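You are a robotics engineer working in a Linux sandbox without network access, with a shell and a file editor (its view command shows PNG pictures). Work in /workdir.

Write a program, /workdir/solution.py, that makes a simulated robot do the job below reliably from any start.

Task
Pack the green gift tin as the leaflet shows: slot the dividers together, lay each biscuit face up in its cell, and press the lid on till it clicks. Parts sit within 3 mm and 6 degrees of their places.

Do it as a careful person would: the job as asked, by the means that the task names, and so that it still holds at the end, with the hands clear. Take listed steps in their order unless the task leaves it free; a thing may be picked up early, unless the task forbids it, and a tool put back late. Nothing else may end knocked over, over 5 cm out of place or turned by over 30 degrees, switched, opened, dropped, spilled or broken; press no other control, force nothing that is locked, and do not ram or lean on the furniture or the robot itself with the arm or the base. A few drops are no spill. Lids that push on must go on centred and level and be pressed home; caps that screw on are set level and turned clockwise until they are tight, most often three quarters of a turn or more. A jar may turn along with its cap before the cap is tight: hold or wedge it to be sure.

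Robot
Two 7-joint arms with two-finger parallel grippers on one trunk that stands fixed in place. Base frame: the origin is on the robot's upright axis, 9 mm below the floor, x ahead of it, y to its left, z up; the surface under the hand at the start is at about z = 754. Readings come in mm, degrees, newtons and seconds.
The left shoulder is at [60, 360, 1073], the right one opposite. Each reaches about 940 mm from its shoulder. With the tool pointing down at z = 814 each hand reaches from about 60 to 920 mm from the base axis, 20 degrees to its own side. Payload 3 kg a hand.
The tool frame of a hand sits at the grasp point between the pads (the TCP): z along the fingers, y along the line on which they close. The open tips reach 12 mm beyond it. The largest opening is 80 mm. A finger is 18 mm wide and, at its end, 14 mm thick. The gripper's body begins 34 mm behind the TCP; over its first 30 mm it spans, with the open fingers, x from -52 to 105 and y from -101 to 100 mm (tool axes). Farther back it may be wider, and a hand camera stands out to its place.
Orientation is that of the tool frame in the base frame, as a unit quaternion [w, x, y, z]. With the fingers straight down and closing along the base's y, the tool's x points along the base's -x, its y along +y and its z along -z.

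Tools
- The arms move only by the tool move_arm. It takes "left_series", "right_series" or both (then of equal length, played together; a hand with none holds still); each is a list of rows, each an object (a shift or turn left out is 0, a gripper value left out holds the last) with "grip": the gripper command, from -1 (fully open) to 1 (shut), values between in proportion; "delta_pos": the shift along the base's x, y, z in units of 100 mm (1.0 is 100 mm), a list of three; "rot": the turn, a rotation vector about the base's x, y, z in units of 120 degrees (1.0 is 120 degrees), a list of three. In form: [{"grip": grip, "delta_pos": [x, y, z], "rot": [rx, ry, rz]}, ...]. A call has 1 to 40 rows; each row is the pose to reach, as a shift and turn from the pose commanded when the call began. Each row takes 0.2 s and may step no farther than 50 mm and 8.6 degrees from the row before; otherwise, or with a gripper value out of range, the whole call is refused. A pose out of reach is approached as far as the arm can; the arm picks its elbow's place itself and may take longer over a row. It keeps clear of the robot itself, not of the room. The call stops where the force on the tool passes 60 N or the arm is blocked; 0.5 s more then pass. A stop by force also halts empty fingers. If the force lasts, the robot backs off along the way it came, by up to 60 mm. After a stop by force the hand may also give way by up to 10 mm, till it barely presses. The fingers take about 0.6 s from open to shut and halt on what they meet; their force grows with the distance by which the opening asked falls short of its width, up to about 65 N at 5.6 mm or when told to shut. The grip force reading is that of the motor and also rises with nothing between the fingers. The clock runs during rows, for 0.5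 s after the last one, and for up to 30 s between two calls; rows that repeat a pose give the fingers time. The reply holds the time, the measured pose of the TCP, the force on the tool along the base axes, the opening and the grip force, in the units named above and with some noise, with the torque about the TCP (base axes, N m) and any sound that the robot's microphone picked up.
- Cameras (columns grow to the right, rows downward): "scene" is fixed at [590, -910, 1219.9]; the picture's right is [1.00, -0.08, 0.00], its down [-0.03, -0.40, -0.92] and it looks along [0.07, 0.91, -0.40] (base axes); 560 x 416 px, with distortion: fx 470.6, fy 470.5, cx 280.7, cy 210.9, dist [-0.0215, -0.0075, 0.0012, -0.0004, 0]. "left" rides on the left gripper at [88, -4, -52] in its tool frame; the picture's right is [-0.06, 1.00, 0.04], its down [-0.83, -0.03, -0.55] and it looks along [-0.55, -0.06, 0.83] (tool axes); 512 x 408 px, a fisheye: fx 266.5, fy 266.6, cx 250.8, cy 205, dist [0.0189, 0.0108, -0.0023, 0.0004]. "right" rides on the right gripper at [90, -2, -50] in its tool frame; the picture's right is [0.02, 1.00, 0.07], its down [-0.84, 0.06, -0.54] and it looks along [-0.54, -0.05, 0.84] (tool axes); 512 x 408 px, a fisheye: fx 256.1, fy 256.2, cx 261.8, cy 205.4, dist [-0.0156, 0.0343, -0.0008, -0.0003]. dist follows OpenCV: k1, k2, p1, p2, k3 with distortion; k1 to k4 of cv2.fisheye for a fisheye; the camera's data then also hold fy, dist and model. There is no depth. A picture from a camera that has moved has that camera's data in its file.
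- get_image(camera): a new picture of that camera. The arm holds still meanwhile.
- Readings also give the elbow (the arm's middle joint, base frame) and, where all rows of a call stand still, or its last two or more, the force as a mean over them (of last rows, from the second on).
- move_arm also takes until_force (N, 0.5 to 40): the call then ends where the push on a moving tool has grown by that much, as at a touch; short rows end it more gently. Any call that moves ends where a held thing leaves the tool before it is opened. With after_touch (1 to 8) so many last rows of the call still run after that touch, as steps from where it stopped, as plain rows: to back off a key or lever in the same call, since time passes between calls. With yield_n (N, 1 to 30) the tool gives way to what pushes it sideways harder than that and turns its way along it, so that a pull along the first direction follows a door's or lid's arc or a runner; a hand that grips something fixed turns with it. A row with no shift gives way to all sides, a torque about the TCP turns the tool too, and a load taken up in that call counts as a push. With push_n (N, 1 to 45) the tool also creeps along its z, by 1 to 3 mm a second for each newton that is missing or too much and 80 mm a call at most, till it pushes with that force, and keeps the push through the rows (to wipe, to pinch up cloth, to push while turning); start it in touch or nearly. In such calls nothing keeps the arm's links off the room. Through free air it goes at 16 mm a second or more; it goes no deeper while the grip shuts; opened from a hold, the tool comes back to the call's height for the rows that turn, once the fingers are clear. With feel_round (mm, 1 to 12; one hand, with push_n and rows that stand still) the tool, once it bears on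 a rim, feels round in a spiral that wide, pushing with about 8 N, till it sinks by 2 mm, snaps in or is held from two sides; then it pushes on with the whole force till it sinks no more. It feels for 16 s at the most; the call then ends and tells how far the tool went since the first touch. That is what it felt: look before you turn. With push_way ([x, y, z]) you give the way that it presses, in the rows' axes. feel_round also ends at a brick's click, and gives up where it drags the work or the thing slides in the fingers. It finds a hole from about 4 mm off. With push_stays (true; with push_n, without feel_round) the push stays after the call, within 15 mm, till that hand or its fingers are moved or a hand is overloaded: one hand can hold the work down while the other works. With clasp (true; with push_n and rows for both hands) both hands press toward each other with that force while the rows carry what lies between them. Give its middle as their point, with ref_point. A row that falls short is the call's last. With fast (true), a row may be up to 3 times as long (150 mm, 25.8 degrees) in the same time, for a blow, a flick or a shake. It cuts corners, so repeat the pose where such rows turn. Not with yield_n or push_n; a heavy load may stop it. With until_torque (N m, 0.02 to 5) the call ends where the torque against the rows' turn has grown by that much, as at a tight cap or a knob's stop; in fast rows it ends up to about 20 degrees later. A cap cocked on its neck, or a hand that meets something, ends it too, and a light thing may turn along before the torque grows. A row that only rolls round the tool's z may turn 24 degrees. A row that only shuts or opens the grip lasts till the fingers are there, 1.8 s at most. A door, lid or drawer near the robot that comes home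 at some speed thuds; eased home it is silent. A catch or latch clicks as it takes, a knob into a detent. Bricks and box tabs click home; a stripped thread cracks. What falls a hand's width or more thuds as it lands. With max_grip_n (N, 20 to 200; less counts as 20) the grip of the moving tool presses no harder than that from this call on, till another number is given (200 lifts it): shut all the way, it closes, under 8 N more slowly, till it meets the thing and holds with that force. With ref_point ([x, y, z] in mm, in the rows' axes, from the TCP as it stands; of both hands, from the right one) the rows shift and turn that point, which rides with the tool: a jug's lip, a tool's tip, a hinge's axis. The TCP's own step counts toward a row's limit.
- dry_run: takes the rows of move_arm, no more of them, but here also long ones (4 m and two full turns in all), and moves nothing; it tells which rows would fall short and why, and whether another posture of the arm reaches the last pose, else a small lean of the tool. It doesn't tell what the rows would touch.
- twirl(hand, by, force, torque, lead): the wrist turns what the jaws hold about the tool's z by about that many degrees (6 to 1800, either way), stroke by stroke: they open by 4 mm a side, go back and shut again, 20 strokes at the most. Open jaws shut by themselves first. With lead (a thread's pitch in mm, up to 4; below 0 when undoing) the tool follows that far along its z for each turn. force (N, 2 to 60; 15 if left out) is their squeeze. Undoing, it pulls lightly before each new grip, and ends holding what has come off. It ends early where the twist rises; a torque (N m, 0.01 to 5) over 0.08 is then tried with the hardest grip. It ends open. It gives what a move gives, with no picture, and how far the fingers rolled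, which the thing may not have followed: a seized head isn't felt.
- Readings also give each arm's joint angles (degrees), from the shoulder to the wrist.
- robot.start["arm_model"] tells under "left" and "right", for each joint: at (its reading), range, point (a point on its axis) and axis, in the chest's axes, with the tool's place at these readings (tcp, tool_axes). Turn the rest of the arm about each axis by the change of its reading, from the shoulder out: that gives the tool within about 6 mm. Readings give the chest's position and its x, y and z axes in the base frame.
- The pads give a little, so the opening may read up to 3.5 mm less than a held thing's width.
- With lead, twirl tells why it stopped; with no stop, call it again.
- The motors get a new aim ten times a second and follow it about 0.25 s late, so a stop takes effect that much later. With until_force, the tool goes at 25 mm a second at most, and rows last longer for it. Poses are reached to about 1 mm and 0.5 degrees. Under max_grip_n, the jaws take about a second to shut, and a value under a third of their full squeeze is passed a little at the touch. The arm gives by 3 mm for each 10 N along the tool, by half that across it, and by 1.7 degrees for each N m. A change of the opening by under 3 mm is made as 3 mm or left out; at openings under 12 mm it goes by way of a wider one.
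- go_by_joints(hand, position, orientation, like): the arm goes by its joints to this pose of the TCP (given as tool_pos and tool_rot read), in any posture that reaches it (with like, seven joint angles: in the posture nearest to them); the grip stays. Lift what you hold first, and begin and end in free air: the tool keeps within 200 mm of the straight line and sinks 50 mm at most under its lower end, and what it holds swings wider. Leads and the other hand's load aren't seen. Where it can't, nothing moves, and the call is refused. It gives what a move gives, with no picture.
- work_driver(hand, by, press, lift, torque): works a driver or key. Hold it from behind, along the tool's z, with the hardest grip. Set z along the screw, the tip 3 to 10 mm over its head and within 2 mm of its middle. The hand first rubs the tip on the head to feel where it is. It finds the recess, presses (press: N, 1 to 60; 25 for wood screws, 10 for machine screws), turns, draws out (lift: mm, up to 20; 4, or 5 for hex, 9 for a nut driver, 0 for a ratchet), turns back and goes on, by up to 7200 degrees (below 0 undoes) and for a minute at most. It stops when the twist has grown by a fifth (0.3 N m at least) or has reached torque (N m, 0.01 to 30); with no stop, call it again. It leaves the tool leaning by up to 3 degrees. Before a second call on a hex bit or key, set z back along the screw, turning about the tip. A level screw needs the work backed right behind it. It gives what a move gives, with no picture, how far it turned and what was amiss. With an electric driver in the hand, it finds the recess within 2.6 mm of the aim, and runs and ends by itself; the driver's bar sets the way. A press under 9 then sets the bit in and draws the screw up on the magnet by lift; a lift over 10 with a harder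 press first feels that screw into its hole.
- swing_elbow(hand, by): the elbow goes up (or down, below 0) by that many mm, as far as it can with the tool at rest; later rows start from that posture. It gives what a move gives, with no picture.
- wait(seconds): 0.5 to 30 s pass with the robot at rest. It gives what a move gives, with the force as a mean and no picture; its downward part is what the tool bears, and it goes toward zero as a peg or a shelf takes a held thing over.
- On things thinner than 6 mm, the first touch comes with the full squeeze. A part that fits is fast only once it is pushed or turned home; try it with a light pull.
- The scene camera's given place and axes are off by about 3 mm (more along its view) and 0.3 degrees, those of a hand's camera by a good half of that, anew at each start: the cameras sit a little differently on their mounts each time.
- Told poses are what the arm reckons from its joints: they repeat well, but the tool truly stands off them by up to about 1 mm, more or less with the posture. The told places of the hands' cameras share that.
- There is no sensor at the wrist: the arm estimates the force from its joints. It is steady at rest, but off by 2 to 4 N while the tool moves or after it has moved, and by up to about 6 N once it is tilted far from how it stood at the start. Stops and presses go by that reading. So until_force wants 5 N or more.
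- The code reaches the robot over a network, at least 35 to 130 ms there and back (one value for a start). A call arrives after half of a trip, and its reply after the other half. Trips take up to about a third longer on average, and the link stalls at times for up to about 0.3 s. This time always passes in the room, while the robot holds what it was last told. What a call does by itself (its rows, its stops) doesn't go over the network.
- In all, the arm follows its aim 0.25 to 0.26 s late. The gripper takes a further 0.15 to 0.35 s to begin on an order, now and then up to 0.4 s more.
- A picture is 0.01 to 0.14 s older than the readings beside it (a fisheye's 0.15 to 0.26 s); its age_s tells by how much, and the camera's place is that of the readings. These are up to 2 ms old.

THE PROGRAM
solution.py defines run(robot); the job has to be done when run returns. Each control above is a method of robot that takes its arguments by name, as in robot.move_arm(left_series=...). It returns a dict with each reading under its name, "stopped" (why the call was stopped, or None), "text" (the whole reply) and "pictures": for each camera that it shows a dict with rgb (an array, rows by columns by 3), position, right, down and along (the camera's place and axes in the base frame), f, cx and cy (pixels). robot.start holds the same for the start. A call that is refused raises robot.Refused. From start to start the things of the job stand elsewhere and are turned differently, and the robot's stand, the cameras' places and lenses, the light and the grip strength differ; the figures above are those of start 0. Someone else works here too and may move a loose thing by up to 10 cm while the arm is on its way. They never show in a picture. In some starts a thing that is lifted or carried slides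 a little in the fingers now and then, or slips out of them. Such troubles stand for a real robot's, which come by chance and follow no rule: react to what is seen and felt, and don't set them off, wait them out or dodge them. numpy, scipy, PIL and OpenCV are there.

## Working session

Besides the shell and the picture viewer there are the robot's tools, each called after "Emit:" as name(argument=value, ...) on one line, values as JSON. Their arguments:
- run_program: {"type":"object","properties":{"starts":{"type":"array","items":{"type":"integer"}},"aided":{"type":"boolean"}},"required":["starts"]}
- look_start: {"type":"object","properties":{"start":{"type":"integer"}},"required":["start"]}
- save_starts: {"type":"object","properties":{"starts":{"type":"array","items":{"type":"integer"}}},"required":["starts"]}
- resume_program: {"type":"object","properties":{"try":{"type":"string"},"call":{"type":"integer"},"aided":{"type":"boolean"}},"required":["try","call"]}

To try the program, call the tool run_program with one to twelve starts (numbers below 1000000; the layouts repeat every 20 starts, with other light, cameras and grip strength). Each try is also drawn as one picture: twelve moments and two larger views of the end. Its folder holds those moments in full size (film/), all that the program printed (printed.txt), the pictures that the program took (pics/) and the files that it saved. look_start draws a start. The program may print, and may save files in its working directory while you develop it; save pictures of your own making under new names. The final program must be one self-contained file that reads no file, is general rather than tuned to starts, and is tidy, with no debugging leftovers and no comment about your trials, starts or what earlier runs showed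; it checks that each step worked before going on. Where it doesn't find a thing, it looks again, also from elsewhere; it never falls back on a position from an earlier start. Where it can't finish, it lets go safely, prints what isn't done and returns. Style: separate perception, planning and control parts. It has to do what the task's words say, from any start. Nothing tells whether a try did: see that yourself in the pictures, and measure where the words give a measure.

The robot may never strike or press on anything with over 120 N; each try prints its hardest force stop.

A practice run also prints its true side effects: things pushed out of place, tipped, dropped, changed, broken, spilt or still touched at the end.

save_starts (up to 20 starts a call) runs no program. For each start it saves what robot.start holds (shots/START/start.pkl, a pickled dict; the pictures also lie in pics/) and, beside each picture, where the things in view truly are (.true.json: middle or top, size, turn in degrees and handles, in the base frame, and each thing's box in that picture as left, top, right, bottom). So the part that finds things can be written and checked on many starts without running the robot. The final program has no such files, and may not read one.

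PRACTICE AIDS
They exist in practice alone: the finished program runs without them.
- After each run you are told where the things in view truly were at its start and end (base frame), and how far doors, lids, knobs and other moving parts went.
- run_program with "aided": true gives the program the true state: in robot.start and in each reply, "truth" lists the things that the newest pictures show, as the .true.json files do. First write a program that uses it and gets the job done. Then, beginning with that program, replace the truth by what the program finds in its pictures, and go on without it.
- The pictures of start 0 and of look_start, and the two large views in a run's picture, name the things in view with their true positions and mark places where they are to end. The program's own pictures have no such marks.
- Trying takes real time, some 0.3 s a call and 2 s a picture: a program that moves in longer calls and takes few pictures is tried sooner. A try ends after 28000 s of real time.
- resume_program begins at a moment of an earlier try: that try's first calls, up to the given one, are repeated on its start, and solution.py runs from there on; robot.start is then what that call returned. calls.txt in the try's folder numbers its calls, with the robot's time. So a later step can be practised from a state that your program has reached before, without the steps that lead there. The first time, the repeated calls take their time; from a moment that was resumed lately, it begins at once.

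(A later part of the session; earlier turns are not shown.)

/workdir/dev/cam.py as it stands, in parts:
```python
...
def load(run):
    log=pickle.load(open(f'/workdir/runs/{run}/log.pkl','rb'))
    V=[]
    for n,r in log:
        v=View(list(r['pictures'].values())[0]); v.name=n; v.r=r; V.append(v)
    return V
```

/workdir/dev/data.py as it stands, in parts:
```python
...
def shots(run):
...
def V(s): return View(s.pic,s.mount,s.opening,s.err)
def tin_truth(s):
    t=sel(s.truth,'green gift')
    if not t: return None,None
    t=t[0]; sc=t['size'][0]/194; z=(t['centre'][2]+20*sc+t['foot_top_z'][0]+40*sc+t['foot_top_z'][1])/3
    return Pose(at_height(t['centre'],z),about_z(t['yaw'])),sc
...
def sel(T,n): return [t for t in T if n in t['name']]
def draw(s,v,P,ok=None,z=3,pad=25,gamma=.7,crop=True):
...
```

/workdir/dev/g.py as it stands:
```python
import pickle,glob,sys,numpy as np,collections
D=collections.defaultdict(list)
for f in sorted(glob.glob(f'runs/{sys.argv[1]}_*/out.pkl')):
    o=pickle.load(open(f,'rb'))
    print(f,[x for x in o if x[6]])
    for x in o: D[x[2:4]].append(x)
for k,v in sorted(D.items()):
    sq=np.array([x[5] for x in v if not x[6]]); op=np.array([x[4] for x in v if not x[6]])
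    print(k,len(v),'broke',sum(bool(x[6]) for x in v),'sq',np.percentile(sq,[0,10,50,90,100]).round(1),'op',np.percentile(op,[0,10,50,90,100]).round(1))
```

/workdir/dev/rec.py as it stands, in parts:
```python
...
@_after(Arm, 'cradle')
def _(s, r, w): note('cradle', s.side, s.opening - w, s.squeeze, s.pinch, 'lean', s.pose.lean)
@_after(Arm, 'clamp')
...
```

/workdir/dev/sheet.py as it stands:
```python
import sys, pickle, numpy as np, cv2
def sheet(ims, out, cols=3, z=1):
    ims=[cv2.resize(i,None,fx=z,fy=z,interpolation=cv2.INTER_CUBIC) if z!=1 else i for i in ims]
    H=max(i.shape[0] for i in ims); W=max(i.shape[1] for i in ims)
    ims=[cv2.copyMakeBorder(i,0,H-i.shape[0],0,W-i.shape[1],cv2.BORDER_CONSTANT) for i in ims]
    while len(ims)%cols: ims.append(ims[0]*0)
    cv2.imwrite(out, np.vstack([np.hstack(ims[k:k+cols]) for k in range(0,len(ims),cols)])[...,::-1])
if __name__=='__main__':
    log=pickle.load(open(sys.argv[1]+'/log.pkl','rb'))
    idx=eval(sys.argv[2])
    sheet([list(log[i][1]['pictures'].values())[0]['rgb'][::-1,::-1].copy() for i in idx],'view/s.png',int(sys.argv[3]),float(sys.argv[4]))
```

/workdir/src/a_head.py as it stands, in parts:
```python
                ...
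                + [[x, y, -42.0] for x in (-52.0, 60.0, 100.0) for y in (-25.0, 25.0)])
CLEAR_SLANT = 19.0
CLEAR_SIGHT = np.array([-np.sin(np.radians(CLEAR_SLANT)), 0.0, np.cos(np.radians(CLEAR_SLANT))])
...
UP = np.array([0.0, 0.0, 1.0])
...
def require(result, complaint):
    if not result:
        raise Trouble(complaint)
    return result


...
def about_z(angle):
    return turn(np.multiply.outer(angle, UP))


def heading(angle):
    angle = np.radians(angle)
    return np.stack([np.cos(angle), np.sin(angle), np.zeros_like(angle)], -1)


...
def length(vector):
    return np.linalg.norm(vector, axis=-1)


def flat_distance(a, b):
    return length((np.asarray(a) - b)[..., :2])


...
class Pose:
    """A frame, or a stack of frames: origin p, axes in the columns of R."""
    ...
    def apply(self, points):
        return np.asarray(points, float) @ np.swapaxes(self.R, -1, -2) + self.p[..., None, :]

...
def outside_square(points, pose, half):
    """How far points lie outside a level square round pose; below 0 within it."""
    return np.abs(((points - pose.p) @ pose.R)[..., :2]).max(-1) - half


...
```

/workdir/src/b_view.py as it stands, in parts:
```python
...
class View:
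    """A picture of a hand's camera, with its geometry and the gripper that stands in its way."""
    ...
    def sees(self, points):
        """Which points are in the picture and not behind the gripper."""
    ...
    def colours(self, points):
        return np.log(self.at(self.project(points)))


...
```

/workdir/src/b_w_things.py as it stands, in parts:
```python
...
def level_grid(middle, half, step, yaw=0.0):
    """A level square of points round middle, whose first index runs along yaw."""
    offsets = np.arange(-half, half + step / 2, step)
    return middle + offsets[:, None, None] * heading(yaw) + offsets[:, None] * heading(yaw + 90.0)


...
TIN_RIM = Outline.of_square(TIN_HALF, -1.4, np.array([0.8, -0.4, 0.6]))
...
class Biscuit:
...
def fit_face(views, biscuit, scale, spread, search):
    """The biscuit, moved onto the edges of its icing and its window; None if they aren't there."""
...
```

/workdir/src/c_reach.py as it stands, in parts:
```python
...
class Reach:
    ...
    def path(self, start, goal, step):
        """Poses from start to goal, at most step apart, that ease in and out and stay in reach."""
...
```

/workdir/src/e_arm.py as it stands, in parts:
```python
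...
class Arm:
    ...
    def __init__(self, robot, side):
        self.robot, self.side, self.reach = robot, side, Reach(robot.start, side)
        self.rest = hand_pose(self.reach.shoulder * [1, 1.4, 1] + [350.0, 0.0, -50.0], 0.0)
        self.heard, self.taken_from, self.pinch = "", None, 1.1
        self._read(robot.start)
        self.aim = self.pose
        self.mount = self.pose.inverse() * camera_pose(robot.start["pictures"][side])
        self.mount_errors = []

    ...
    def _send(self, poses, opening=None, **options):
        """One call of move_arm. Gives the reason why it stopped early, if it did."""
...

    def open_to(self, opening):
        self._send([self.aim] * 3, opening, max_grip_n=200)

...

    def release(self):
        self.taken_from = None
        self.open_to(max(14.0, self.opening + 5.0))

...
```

Emit:
run_program(starts=[112,6,102,107], aided=true)

```text
start 112: the program ran to its end; ended at 660 s after 464 calls; force stops 0; side effects: linzer chocolate broken; linzer apricot broken; picture: runs/019_start112/film.png
truly, at the start (base frame, mm): green gift tin middle [698.0, 232.0, 756.0], turned -101.0 degrees; card divider middle [441.0, 521.0, 757.0], turned 88.0 degrees; card divider middle [472.0, 519.0, 757.0], turned 88.0 degrees; card divider middle [504.0, 518.0, 757.0], turned 88.0 degrees; card divider middle [535.0, 517.0, 757.0], turned 88.0 degrees; chocolate sandwich biscuit middle [594.0, -53.0, 748.0], turned -111.0 degrees; chocolate sandwich biscuit middle [564.0, -153.0, 748.0], turned 99.0 degrees; chocolate sandwich biscuit middle [668.0, -226.0, 748.0], turned 59.0 degrees; chocolate sandwich biscuit middle [762.0, -121.0, 748.0], turned -16.0 degrees; apricot sandwich biscuit middle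 [597.0, -198.0, 748.0], turned 151.0 degrees; apricot sandwich biscuit middle [740.0, -38.0, 748.0], turned 77.0 degrees; apricot sandwich biscuit middle [679.0, -152.0, 748.0], turned 173.0 degrees; apricot sandwich biscuit middle [744.0, -209.0, 748.0], turned -156.0 degrees; raspberry sandwich biscuit middle [653.0, -61.0, 748.0], turned 80.0 degrees; gift tin lid middle [660.0, 513.0, 767.0], turned 88.0 degrees; small baking tray middle [669.0, -128.0, 743.0], turned -89.0 degrees
truly, at the end (base frame, mm): green gift tin middle [698.0, 232.0, 756.0], turned -101.0 degrees; card divider middle [441.0, 521.0, 757.0], turned 88.0 degrees; card divider middle [472.0, 519.0, 757.0], turned 88.0 degrees; card divider middle [504.0, 518.0, 757.0], turned 88.0 degrees; card divider middle [535.0, 517.0, 757.0], turned 88.0 degrees; chocolate sandwich biscuit middle [594.0, -49.0, 748.0], turned -116.0 degrees; chocolate sandwich biscuit middle [566.0, -153.0, 748.0], turned 96.0 degrees; chocolate sandwich biscuit middle [669.0, -223.0, 748.0], turned 60.0 degrees; chocolate sandwich biscuit middle [-10511.0, 17192.0, -60001.0], turned -16.0 degrees; apricot sandwich biscuit middle [599.0, -196.0, 748.0], turned 151.0 degrees; apricot sandwich biscuit middle [743.0, -36.0, 748.0], turned 76.0 degrees; apricot sandwich biscuit middle [680.0, -148.0, 748.0], turned 171.0 degrees; apricot sandwich biscuit middle [-10988.0, 21164.0, -60001.0], turned -156.0 degrees; raspberry sandwich biscuit middle [637.0, -114.0, 748.0], turned 80.0 degrees; gift tin lid middle [660.0, 513.0, 767.0], turned 88.0 degrees; small baking tray middle [671.0, -128.0, 743.0], turned -89.0 degrees

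start 6: the program ran to its end; ended at 896 s after 641 calls; force stops 0; side effects: none; picture: runs/019_start6/film.png
truly, at the start (base frame, mm): green gift tin middle [662.0, -14.0, 759.0], turned 14.0 degrees; card divider middle [476.0, 244.0, 760.0], turned 93.0 degrees; card divider middle [509.0, 245.0, 760.0], turned 93.0 degrees; card divider middle [542.0, 247.0, 760.0], turned 93.0 degrees; card divider middle [575.0, 248.0, 760.0], turned 93.0 degrees; chocolate sandwich biscuit middle [524.0, -263.0, 751.0], turned 107.0 degrees; chocolate sandwich biscuit middle [556.0, -316.0, 751.0], turned -83.0 degrees; chocolate sandwich biscuit middle [619.0, -431.0, 751.0], turned 141.0 degrees; chocolate sandwich biscuit middle [738.0, -328.0, 751.0], turned 166.0 degrees; apricot sandwich biscuit middle [736.0, -253.0, 751.0], turned 106.0 degrees; apricot sandwich biscuit middle [631.0, -243.0, 751.0], turned -48.0 degrees; apricot sandwich biscuit middle [627.0, -355.0, 751.0], turned 57.0 degrees; apricot sandwich biscuit middle [697.0, -422.0, 751.0], turned 116.0 degrees; raspberry sandwich biscuit middle [546.0, -417.0, 751.0], turned 86.0 degrees; gift tin lid middle [707.0, 254.0, 771.0], turned 93.0 degrees; divider board middle [634.0, 251.0, 746.0], turned -87.0 degrees
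truly, at the end (base frame, mm): green gift tin middle [662.0, -14.0, 759.0], turned 14.0 degrees; card divider middle [476.0, 244.0, 760.0], turned 93.0 degrees; card divider middle [509.0, 245.0, 760.0], turned 93.0 degrees; card divider middle [542.0, 247.0, 760.0], turned 93.0 degrees; card divider middle [575.0, 248.0, 760.0], turned 93.0 degrees; chocolate sandwich biscuit middle [524.0, -265.0, 751.0], turned 106.0 degrees; chocolate sandwich biscuit middle [555.0, -319.0, 751.0], turned -85.0 degrees; chocolate sandwich biscuit middle [620.0, -429.0, 751.0], turned 140.0 degrees; chocolate sandwich biscuit middle [739.0, -330.0, 751.0], turned 168.0 degrees; apricot sandwich biscuit middle [736.0, -252.0, 751.0], turned 112.0 degrees; apricot sandwich biscuit middle [630.0, -243.0, 751.0], turned -45.0 degrees; apricot sandwich biscuit middle [626.0, -355.0, 751.0], turned 56.0 degrees; apricot sandwich biscuit middle [697.0, -420.0, 751.0], turned 118.0 degrees; raspberry sandwich biscuit middle [546.0, -418.0, 751.0], turned 88.0 degrees; gift tin lid middle [707.0, 254.0, 771.0], turned 93.0 degrees; small baking tray middle [638.0, -338.0, 746.0], turned -94.0 degrees

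start 102: the program ran to its end; ended at 688 s after 508 calls; force stops 0; side effects: none; picture: runs/019_start102/film.png
truly, at the start (base frame, mm): green gift tin middle [608.0, 166.0, 763.0], turned -36.0 degrees; card divider middle [482.0, 454.0, 764.0], turned 89.0 degrees; card divider middle [515.0, 453.0, 764.0], turned 89.0 degrees; card divider middle [548.0, 452.0, 764.0], turned 89.0 degrees; card divider middle [581.0, 451.0, 764.0], turned 89.0 degrees; chocolate sandwich biscuit middle [506.0, -91.0, 755.0], turned 104.0 degrees; chocolate sandwich biscuit middle [494.0, -200.0, 755.0], turned -70.0 degrees; chocolate sandwich biscuit middle [596.0, -264.0, 755.0], turned 155.0 degrees; chocolate sandwich biscuit middle [707.0, -231.0, 755.0], turned 145.0 degrees; apricot sandwich biscuit middle [516.0, -257.0, 755.0], turned 82.0 degrees; apricot sandwich biscuit middle [608.0, -140.0, 755.0], turned 135.0 degrees; apricot sandwich biscuit middle [616.0, -207.0, 755.0], turned -52.0 degrees; apricot sandwich biscuit middle [671.0, -285.0, 755.0], turned -73.0 degrees; raspberry sandwich biscuit middle [703.0, -148.0, 755.0], turned -72.0 degrees; gift tin lid middle [781.0, 520.0, 771.0], turned -125.0 degrees; divider board middle [640.0, 450.0, 750.0], turned -91.0 degrees
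truly, at the end (base frame, mm): green gift tin middle [608.0, 166.0, 763.0], turned -36.0 degrees; card divider middle [482.0, 454.0, 764.0], turned 89.0 degrees; card divider middle [515.0, 453.0, 764.0], turned 89.0 degrees; card divider middle [548.0, 452.0, 764.0], turned 89.0 degrees; card divider middle [581.0, 451.0, 764.0], turned 89.0 degrees; chocolate sandwich biscuit middle [506.0, -91.0, 755.0], turned 104.0 degrees; chocolate sandwich biscuit middle [494.0, -200.0, 755.0], turned -74.0 degrees; chocolate sandwich biscuit middle [595.0, -265.0, 755.0], turned 150.0 degrees; chocolate sandwich biscuit middle [706.0, -230.0, 755.0], turned 138.0 degrees; apricot sandwich biscuit middle [516.0, -257.0, 755.0], turned 83.0 degrees; apricot sandwich biscuit middle [609.0, -144.0, 755.0], turned 138.0 degrees; apricot sandwich biscuit middle [618.0, -210.0, 755.0], turned -50.0 degrees; apricot sandwich biscuit middle [707.0, -308.0, 755.0], turned -73.0 degrees; raspberry sandwich biscuit middle [705.0, -151.0, 755.0], turned -70.0 degrees; gift tin lid middle [781.0, 520.0, 771.0], turned -125.0 degrees; small baking tray middle [607.0, -203.0, 749.0], turned -96.0 degrees

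start 107: the program ran to its end; ended at 776 s after 558 calls; force stops 0; side effects: linzer chocolate broken; linzer apricot broken; picture: runs/019_start107/film.png
truly, at the start (base frame, mm): green gift tin middle [558.0, 169.0, 769.0], turned 0.0 degrees; card divider middle [404.0, 444.0, 770.0], turned 106.0 degrees; card divider middle [435.0, 452.0, 770.0], turned 105.0 degrees; card divider middle [466.0, 460.0, 770.0], turned 105.0 degrees; card divider middle [496.0, 469.0, 770.0], turned 105.0 degrees; chocolate sandwich biscuit middle [502.0, -92.0, 762.0], turned -115.0 degrees; chocolate sandwich biscuit middle [502.0, -153.0, 762.0], turned -42.0 degrees; chocolate sandwich biscuit middle [631.0, -225.0, 762.0], turned 10.0 degrees; chocolate sandwich biscuit middle [599.0, -147.0, 762.0], turned 11.0 degrees; apricot sandwich biscuit middle [530.0, -269.0, 761.0], turned -71.0 degrees; apricot sandwich biscuit middle [599.0, -42.0, 761.0], turned 1.0 degrees; apricot sandwich biscuit middle [690.0, -147.0, 761.0], turned 18.0 degrees; apricot sandwich biscuit middle [709.0, -56.0, 761.0], turned -46.0 degrees; raspberry sandwich biscuit middle [701.0, -215.0, 761.0], turned 149.0 degrees; gift tin lid middle [622.0, 486.0, 781.0], turned 106.0 degrees; divider board middle [551.0, 484.0, 757.0], turned -75.0 degrees
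truly, at the end (base frame, mm): green gift tin middle [558.0, 169.0, 769.0], turned 0.0 degrees; card divider middle [404.0, 444.0, 770.0], turned 106.0 degrees; card divider middle [435.0, 452.0, 770.0], turned 105.0 degrees; card divider middle [466.0, 460.0, 770.0], turned 105.0 degrees; card divider middle [496.0, 469.0, 770.0], turned 105.0 degrees; chocolate sandwich biscuit middle [501.0, -94.0, 762.0], turned -110.0 degrees; chocolate sandwich biscuit middle [502.0, -155.0, 762.0], turned -37.0 degrees; chocolate sandwich biscuit middle [-10380.0, 16233.0, -59987.0], turned 10.0 degrees; chocolate sandwich biscuit middle [598.0, -147.0, 762.0], turned 13.0 degrees; apricot sandwich biscuit middle [530.0, -269.0, 761.0], turned -67.0 degrees; apricot sandwich biscuit middle [-10726.0, 19213.0, -59988.0], turned 0.0 degrees; apricot sandwich biscuit middle [690.0, -148.0, 761.0], turned 23.0 degrees; apricot sandwich biscuit middle [705.0, -54.0, 761.0], turned -47.0 degrees; raspberry sandwich biscuit middle [700.0, -213.0, 761.0], turned 152.0 degrees; gift tin lid middle [622.0, 486.0, 781.0], turned 106.0 degrees; small baking tray middle [615.0, -144.0, 756.0], turned -82.0 degrees
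```

```bash
cd /workdir && python3 dev/g.py 019; cat runs/019*/notes.txt | cut -c1-200
```

```text
runs/019_start102/out.pkl []
runs/019_start107/out.pkl [(4, 6, 'mid', 2.9, -5.3, 0.1, 'crash', 10, 313), (5, 7, 'mid', 2.9, -5.5, 0.0, 'crash', 18, 344)]
runs/019_start112/out.pkl [(6, 5, 'y', 2.9, -3.6, 0.0, 'crash', 0, 384), (7, 0, 'mid', 2.9, -3.6, 0.1, 'crash', 10, 392)]
runs/019_start6/out.pkl []
('fresh', 2.0) 75 broke 0 sq [ 3.2  4.5  9.  15.8 17.5] op [-0.6 -0.6 -0.4  0.1  0.4]
('fresh', 2.9) 76 broke 0 sq [ 4.9  6.5 12.7 18.  19.3] op [-0.9 -0.8 -0.4  0.   0.1]
('mid', 2.0) 75 broke 0 sq [ 4.1  4.5  9.2 15.7 18.1] op [-0.9 -0.6 -0.4  0.1  0.4]
('mid', 2.9) 76 broke 3 sq [ 4.   6.5 12.2 18.  19.2] op [-0.9 -0.8 -0.4  0.   0.1]
('x', 2.0) 73 broke 0 sq [ 3.8  4.3  8.9 15.6 16.9] op [-0.9 -0.5 -0.4  0.1  0.4]
('x', 2.9) 76 broke 0 sq [ 4.2  6.2 12.2 18.  21.6] op [-1.2 -0.8 -0.4  0.   0.1]
('y', 2.0) 76 broke 0 sq [ 4.1  4.6  9.1 15.8 17.3] op [-0.6 -0.6 -0.4  0.2  0.3]
('y', 2.9) 75 broke 1 sq [ 4.   6.4 12.2 17.7 18.6] op [-0.9 -0.8 -0.4  0.   0.1]
[149] !! _send<<genexpr><_follow<lower stopped in row 6 (right hand): the force on the tool changed by as much as was asked; the commanded pose now lies on the row's line, as far along as the tool got
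[508] cpu 1.01
[313] !! _send stopped in row 3 (right hand): the held thing left the tool; the commanded pose is now the measured one crash []
[344] !! _send stopped in row 3 (right hand): the held thing left the tool; the commanded pose is now the measured one crash []
[558] cpu 1.17
[384] !! _send stopped in row 3 (right hand): the held thing left the tool; the commanded pose is now the measured one crash []
[392] !! _send stopped in row 3 (right hand): the held thing left the tool; the commanded pose is now the measured one crash []
[464] cpu 0.95
[641] cpu 1.31
```

```bash
cd /workdir && python3 - <<'EOF'
import re
p='src/e_arm.py'; s=open(p).read()
s=s.replace('self.heard, self.taken_from, self.pinch = "", None, 1.1','self.heard, self.taken_from = "", None')
a=s.index('    def open_to'); b=s.index('    def release')
s=s[:a]+'''    def open_to(self, opening, force=FULL_GRIP):
        self._send([self.aim] * 3, opening, max_grip_n=force)

    def clamp(self, thickness, force=FULL_GRIP):
        """Shut the fingers on a sturdy thing."""
        self.open_to(0.0, force)
        self.taken_from = self.aim
        require(max(0.3, thickness - 4.0) < self.opening < thickness + 3.0, "the fingers missed it")

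    def cradle(self, width):
        """Hold a brittle thing: the weakest grip, with the opening asked only a little under its width."""
        self.open_to(width - PINCH, WEAKEST_GRIP)
        self.taken_from = self.aim
        require(self.squeeze > 1.5, "the fingers missed it")

'''+s[b:]
open(p,'w').write(s)
p='src/a_head.py'; s=open(p).read()
s=s.replace('CLEAR_SLANT = 19.0','WEAKEST_GRIP, FULL_GRIP, PINCH = 20, 200, 1.95\nCLEAR_SLANT = 19.0')
open(p,'w').write(s)
p='dev/rec.py'; s=open(p).read()
s=s.replace("s.squeeze, s.pinch,","s.squeeze,")
open(p,'w').write(s)
EOF
cat runs/014_start203/notes.txt | cut -c1-200 | tail -40
cat > dev/t_cell.py <<'EOF'
exec(open('/workdir/dev/data.py').read())
ims=[]
for s in shots('014_start203'):
    if s.i in (219,232,256,259):
        v=V(s); T,sc=tin_truth(s)
        ims.append(draw(s,v,T.apply(sc*TIN_RIM.points),z=3,pad=5,gamma=1))
print(len(ims)); import inspect; print(inspect.getsource(sheet))
EOF
python3 dev/t_cell.py
```

```text
[47] press [ 0.23  0.65 -1.34] 41.2:-0 37.5:-1 33.3:0 30.4:-1 26.6:-0 23.8:-1 19.8:-1 16.3:0 13.1:2 9.6:0 5.8:1 2.4:-0 -0.8:0 -1.1:8 -1.2:10 -1.3:15
[53] seated True [ 9.298e+01 -1.900e-01 -8.600e-01 -9.302e+01 -2.600e-01  5.000e-02]
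[53] STEP slot in divider 1 True t 86.3
[53] seated None None
[60] clamp right 2.0 lean 0.0
[82] press [-0.06  0.19 -1.21] 40.9:-0 37.8:0 34.2:-1 30.0:-0 26.6:-0 23.6:1 19.6:0 16.2:1 13.2:-0 9.7:1 6.2:1 2.5:-0 -1.1:1 -1.2:5 -1.2:11 -1.2:18
[88] seated True [ 92.79  -0.33   0.79 -93.21  -0.83   1.14]
[88] STEP slot in divider 2 True t 130.4
[88] seated None None
[96] clamp left 2.0 lean 0.16
[118] press [0.12 0.02 0.26] 41.0:1 38.2:-0 34.8:-0 31.1:1 27.4:-0 23.8:0 20.7:0 16.9:2 13.8:1 9.9:0 6.5:1 3.3:2 0.3:4 0.3:9 0.3:12 0.3:17
[124] seated True [ 9.323e+01 -9.000e-02  2.800e-01 -9.277e+01  3.100e-01  5.100e-01]
[124] STEP slot in divider 3 True t 180.2
[124] seated None None
[131] clamp left 2.0 lean 0.16
[153] press [ 0.6  -0.24 -0.06] 41.1:0 37.9:0 34.1:0 31.2:-0 26.8:1 24.0:1 20.5:0 17.4:2 12.9:1 9.8:-0 6.1:1 3.1:2 -0.2:0 -0.1:6 -0.1:8 -0.1:17
[159] seated True [ 93.2    0.12   0.13 -92.8    0.3    0.56]
[159] STEP slot in divider 4 True t 222.9
[167] cradle right 0.1 3.3 1.33 lean 0.26
[176] cells c0.3/2(0.6/-3)
[176] STEP lay the chocolate biscuit in cell (1, 1) True t 251.6
[181] STEP lay the chocolate biscuit in cell (1, -1) False t 258.2
[183] cells c0.3/1(0.6/-3)
[187] biscuits [('a', 677, -447, 23, 3), ('a', 496, -395, 23, 4), ('c', 677, -338, 22, 2), ('c', 608, -433, 20, 1), ('a', 642, -255, 23, 2), ('a', 603, -354, 23, 1), ('c', 579, -261, 22, 0), ('r', 707
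[194] cradle right 0.1 7.1 1.23 lean 0.16
[203] cells c0.3/3(0.6/-3) c0.6/2(0.6/-2)
[203] STEP lay the chocolate biscuit in cell (1, -1) True t 290.3
[210] cradle right 0.1 5.4 1.28 lean 0.0
[219] cells c0.3/2(0.6/-3) c0.5/1(0.6/-2) c2.5/-2(1.1/-2)
[229] RUB [-2.21 -1.11  0.  ] -2.22
[232] cells c0.2/-2(0.6/-3) c0.4/-0(0.6/-2)
[233] STEP lay the chocolate biscuit in cell (-1, 1) False t 337.1
[235] cells c0.2/-1(0.6/-3) c0.5/-1(0.6/-2) c0.4/-1(1.2/1)
[235] STEP lay the chocolate biscuit in cell (-1, 1) True t 338.3
[240] biscuits [('a', 678, -447, 22, 7), ('a', 497, -395, 22, 6), ('a', 642, -255, 22, 2), ('c', 607, -433, 19, 2), ('r', 708, -282, 21, 0), ('a', 603, -354, 21, 4)]
[247] cradle right 0.1 6.2 1.27 lean 0.11
[256] cells c0.3/2(0.6/-3) c0.5/2(0.6/-2) c0.4/-1(1.2/1)
[257] STEP lay the chocolate biscuit in cell (-1, -1) False t 376.8
[259] cells c0.2/2(0.6/-3) c0.6/-3(0.6/-2) c0.4/-1(1.2/1)
[304] cpu 41.12
4
def sheet(ims, out, cols=3, z=1):
    ims=[cv2.resize(i,None,fx=z,fy=z,interpolation=cv2.INTER_CUBIC) if z!=1 else i for i in ims]
    H=max(i.shape[0] for i in ims); W=max(i.shape[1] for i in ims)
    ims=[cv2.copyMakeBorder(i,0,H-i.shape[0],0,W-i.shape[1],cv2.BORDER_CONSTANT) for i in ims]
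    while len(ims)%cols: ims.append(ims[0]*0)
    cv2.imwrite(out, np.vstack([np.hstack(ims[k:k+cols]) for k in range(0,len(ims),cols)])[...,::-1])
```

```bash
cd /workdir && sed -i '$d' dev/t_cell.py && echo "sheet(ims,'view/choc.png',2)" >> dev/t_cell.py && python3 dev/t_cell.py
```

```text
(no output)
```

View /workdir/view/choc.png

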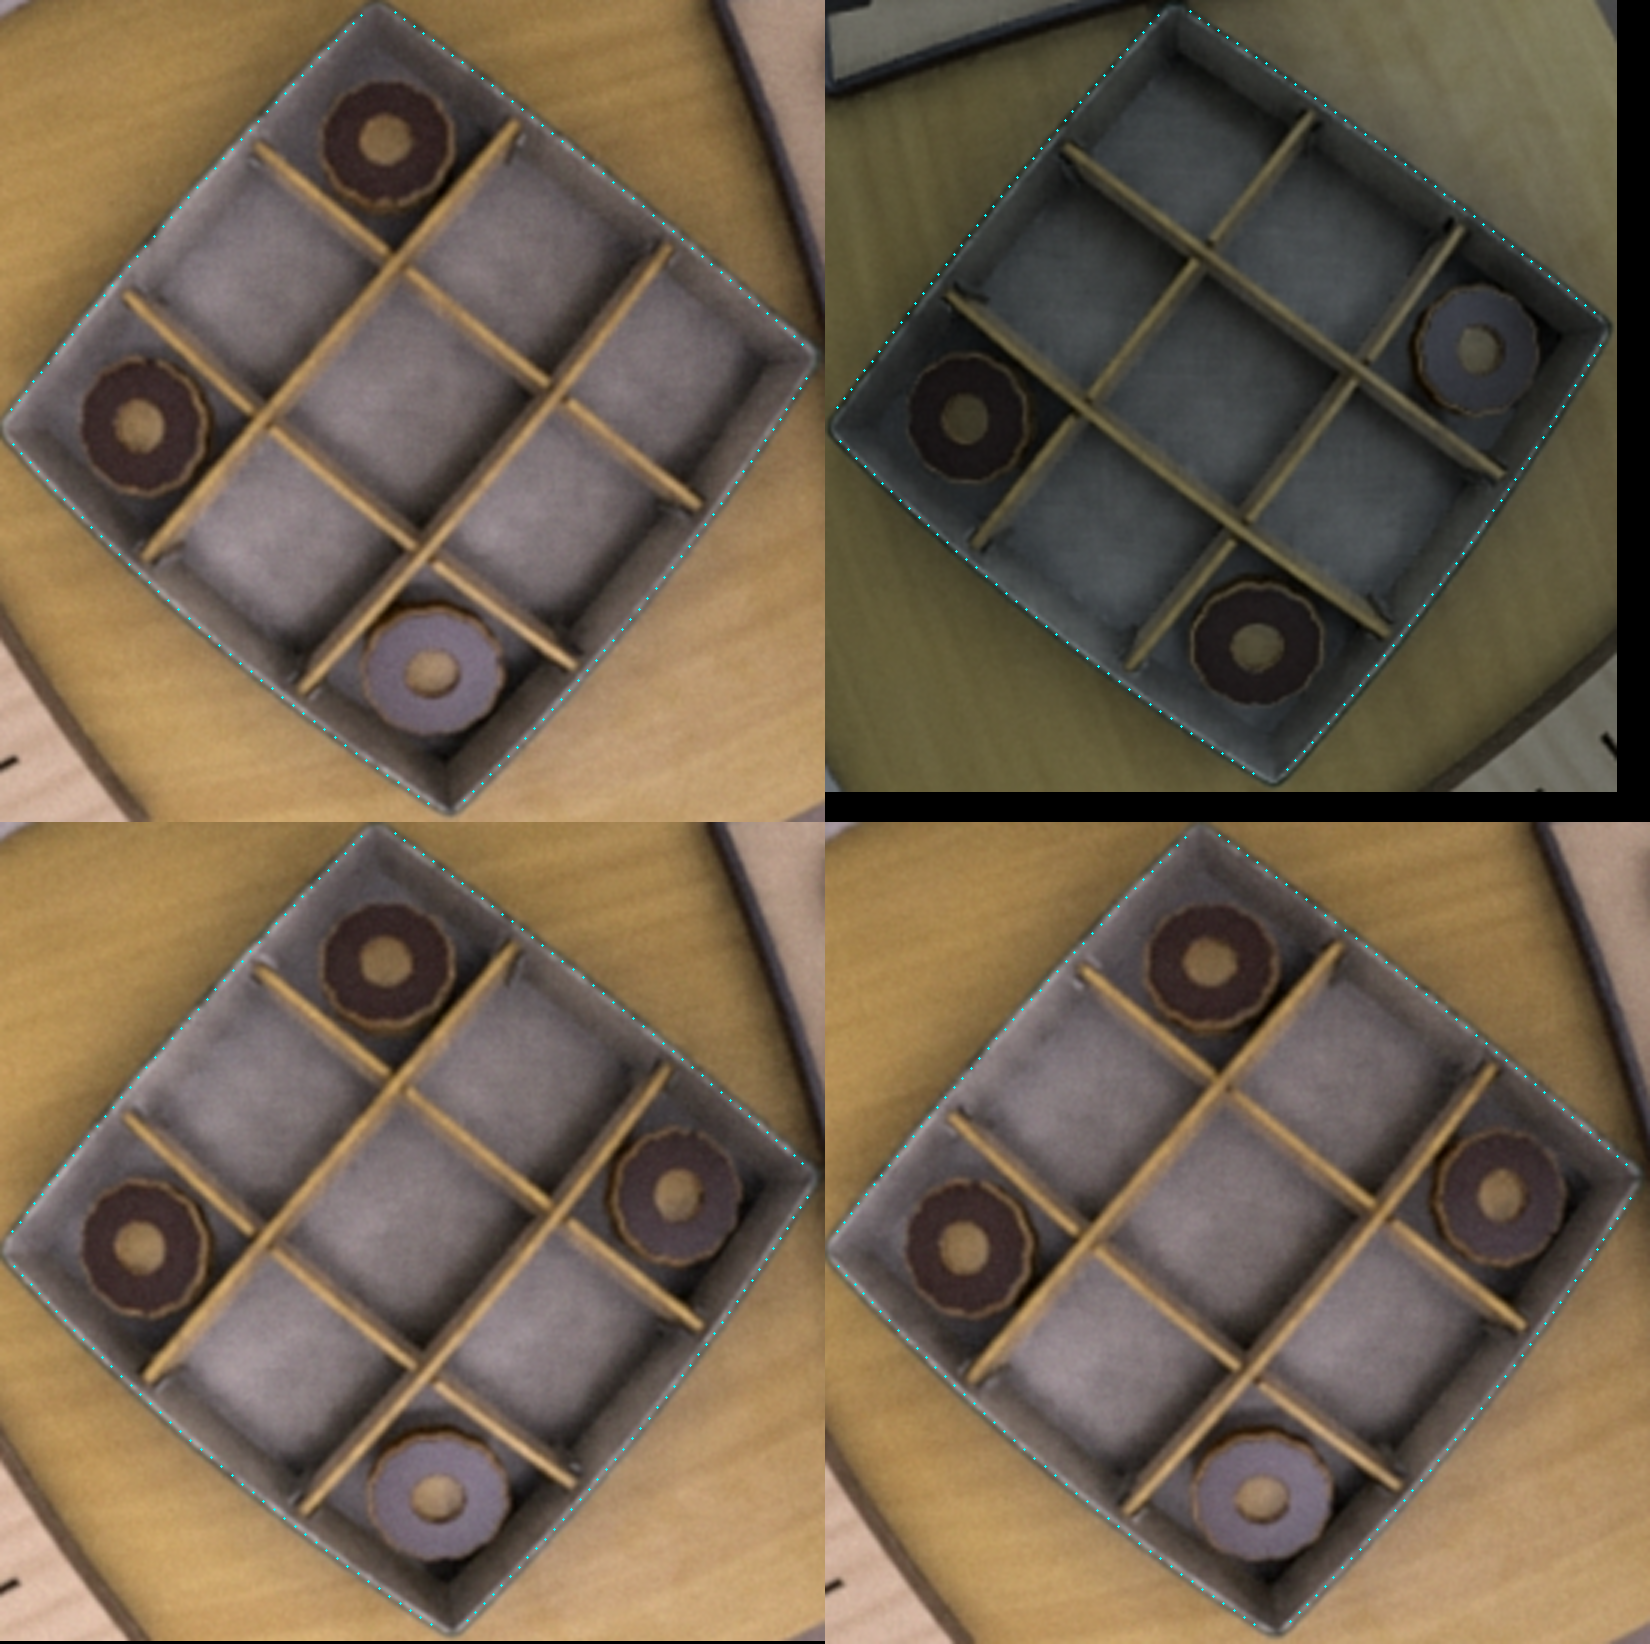

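```bash
cd /workdir && cat > dev/mk_bis.py <<'EOF'
exec(open('/workdir/dev/data.py').read())
from multiprocessing import Pool
def work(run):
    out=[]; S=shots(run); sc=[tin_truth(s)[1] for s in S if s.truth and tin_truth(s)[1]][0]
    for s in S:
        if not s.truth: continue
        v=V(s); T,_=tin_truth(s); items=[]
        for t in sel(s.truth,'bisc'):
            if abs(t['foot_top_z'][1]-t['foot_top_z'][0]-15.3*sc)>1.6: continue
            pose=Pose(np.array(t['centre'])+7.65*sc*UP,about_z(t['yaw']))
            d=length(pose.p-v.camera.p)
            if d<300 and v.sees(pose.apply(24*heading(np.arange(0,360,30.)))).all():
                items.append((t['name'].split()[0],pose,bool(T) and outside_square(pose.p,T,95*sc)<0 and pose.p[2]<T.p[2],d))
        if items or (T and v.sees(T.p) and length(T.p-v.camera.p)<260): out.append((run,s.i,s.pic,s.mount,s.opening,s.err,sc,T,items))
    return out
runs=[os.path.basename(os.path.dirname(f)) for g in sys.argv[1:] for f in sorted(glob.glob(f'/workdir/runs/{g}_*/rec.pkl'))]
with Pool(8) as p: D=sum(p.map(work,runs),[])
pickle.dump(D,open('/workdir/view/bis.pkl','wb')); print(len(D),sum(len(d[-1]) for d in D),sum(i[2] for d in D for i in d[-1]))
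EOF
nproc; python3 dev/mk_bis.py '01[234]'
cat > dev/t_scal.py <<'EOF'
exec(open('/workdir/dev/data.py').read())
D=pickle.load(open('view/bis.pkl','rb'))
acc={}; cols={}
for run,i,pic,mount,op,err,sc,T,items in D:
    v=View(pic,mount,op,err)
    for kind,pose,intin,d in items:
        b=fit_face([v],Biscuit(kind,pose),sc,[2,2,0,0,0,0,0],2.0)
        if not b: continue
        g=level_grid(b.pose.p,30*sc,.25*sc,b.pose.yaw)
        if g.shape[0]!=241: continue
        c=v.colours(g); r=flat_distance(g,b.pose.p)/sc
        ic=np.median(c[(r>13.5)&(r<18)],0); cols.setdefault(kind,[]).append(np.median(c[r<5],0)-ic)
        if d<200: acc.setdefault((kind,intin),[]).append((c-ic).astype(np.float32))
ims=[]
for k in sorted(acc):
    m=np.exp(np.mean(acc[k],0)); print(k,len(acc[k])); ims.append((255*np.clip(m/np.percentile(m,99.5,axis=(0,1)),0,1)).astype(np.uint8).transpose(1,0,2)[::-1].copy())
sheet(ims,'view/mean.png',3,2)
for k,c in cols.items(): c=np.array(c); print(k,len(c)); print(np.percentile(np.c_[c,c[:,0]-c[:,2],c[:,1]-c[:,2],c[:,0]-c[:,1]],[0,2,50,98,100],axis=0))
EOF
python3 dev/t_scal.py
```

```text
2
813 1830 1243
('apricot', np.False_) 141
('apricot', np.True_) 176
('chocolate', np.False_) 89
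('chocolate', np.True_) 327
('raspberry', np.False_) 43
('raspberry', np.True_) 24
raspberry 129
[[-0.81 -1.72 -1.87  0.16 -0.32  0.24]
 [-0.77 -1.6  -1.75  0.41 -0.28  0.35]
 [-0.66 -1.35 -1.33  0.67 -0.02  0.68]
 [-0.51 -0.95 -1.04  1.08  0.38  1.02]
 [-0.27 -0.51 -0.43  1.27  0.45  1.14]]
apricot 594
[[-0.77 -1.04 -2.55  0.06  0.03  0.03]
 [-0.52 -0.91 -2.21  0.59  0.24  0.29]
 [-0.26 -0.73 -1.36  1.1   0.61  0.47]
 [-0.13 -0.6  -0.93  2.    1.48  0.61]
 [-0.09 -0.34 -0.36  2.33  1.76  0.63]]
chocolate 639
[[-0.08 -0.18 -0.44  0.09  0.16 -0.13]
 [ 0.25  0.22 -0.03  0.12  0.18 -0.11]
 [ 0.64  0.67  0.43  0.22  0.25 -0.03]
 [ 0.82  0.89  0.67  0.33  0.32  0.05]
 [ 0.86  0.96  0.74  0.4   0.36  0.1 ]]
```

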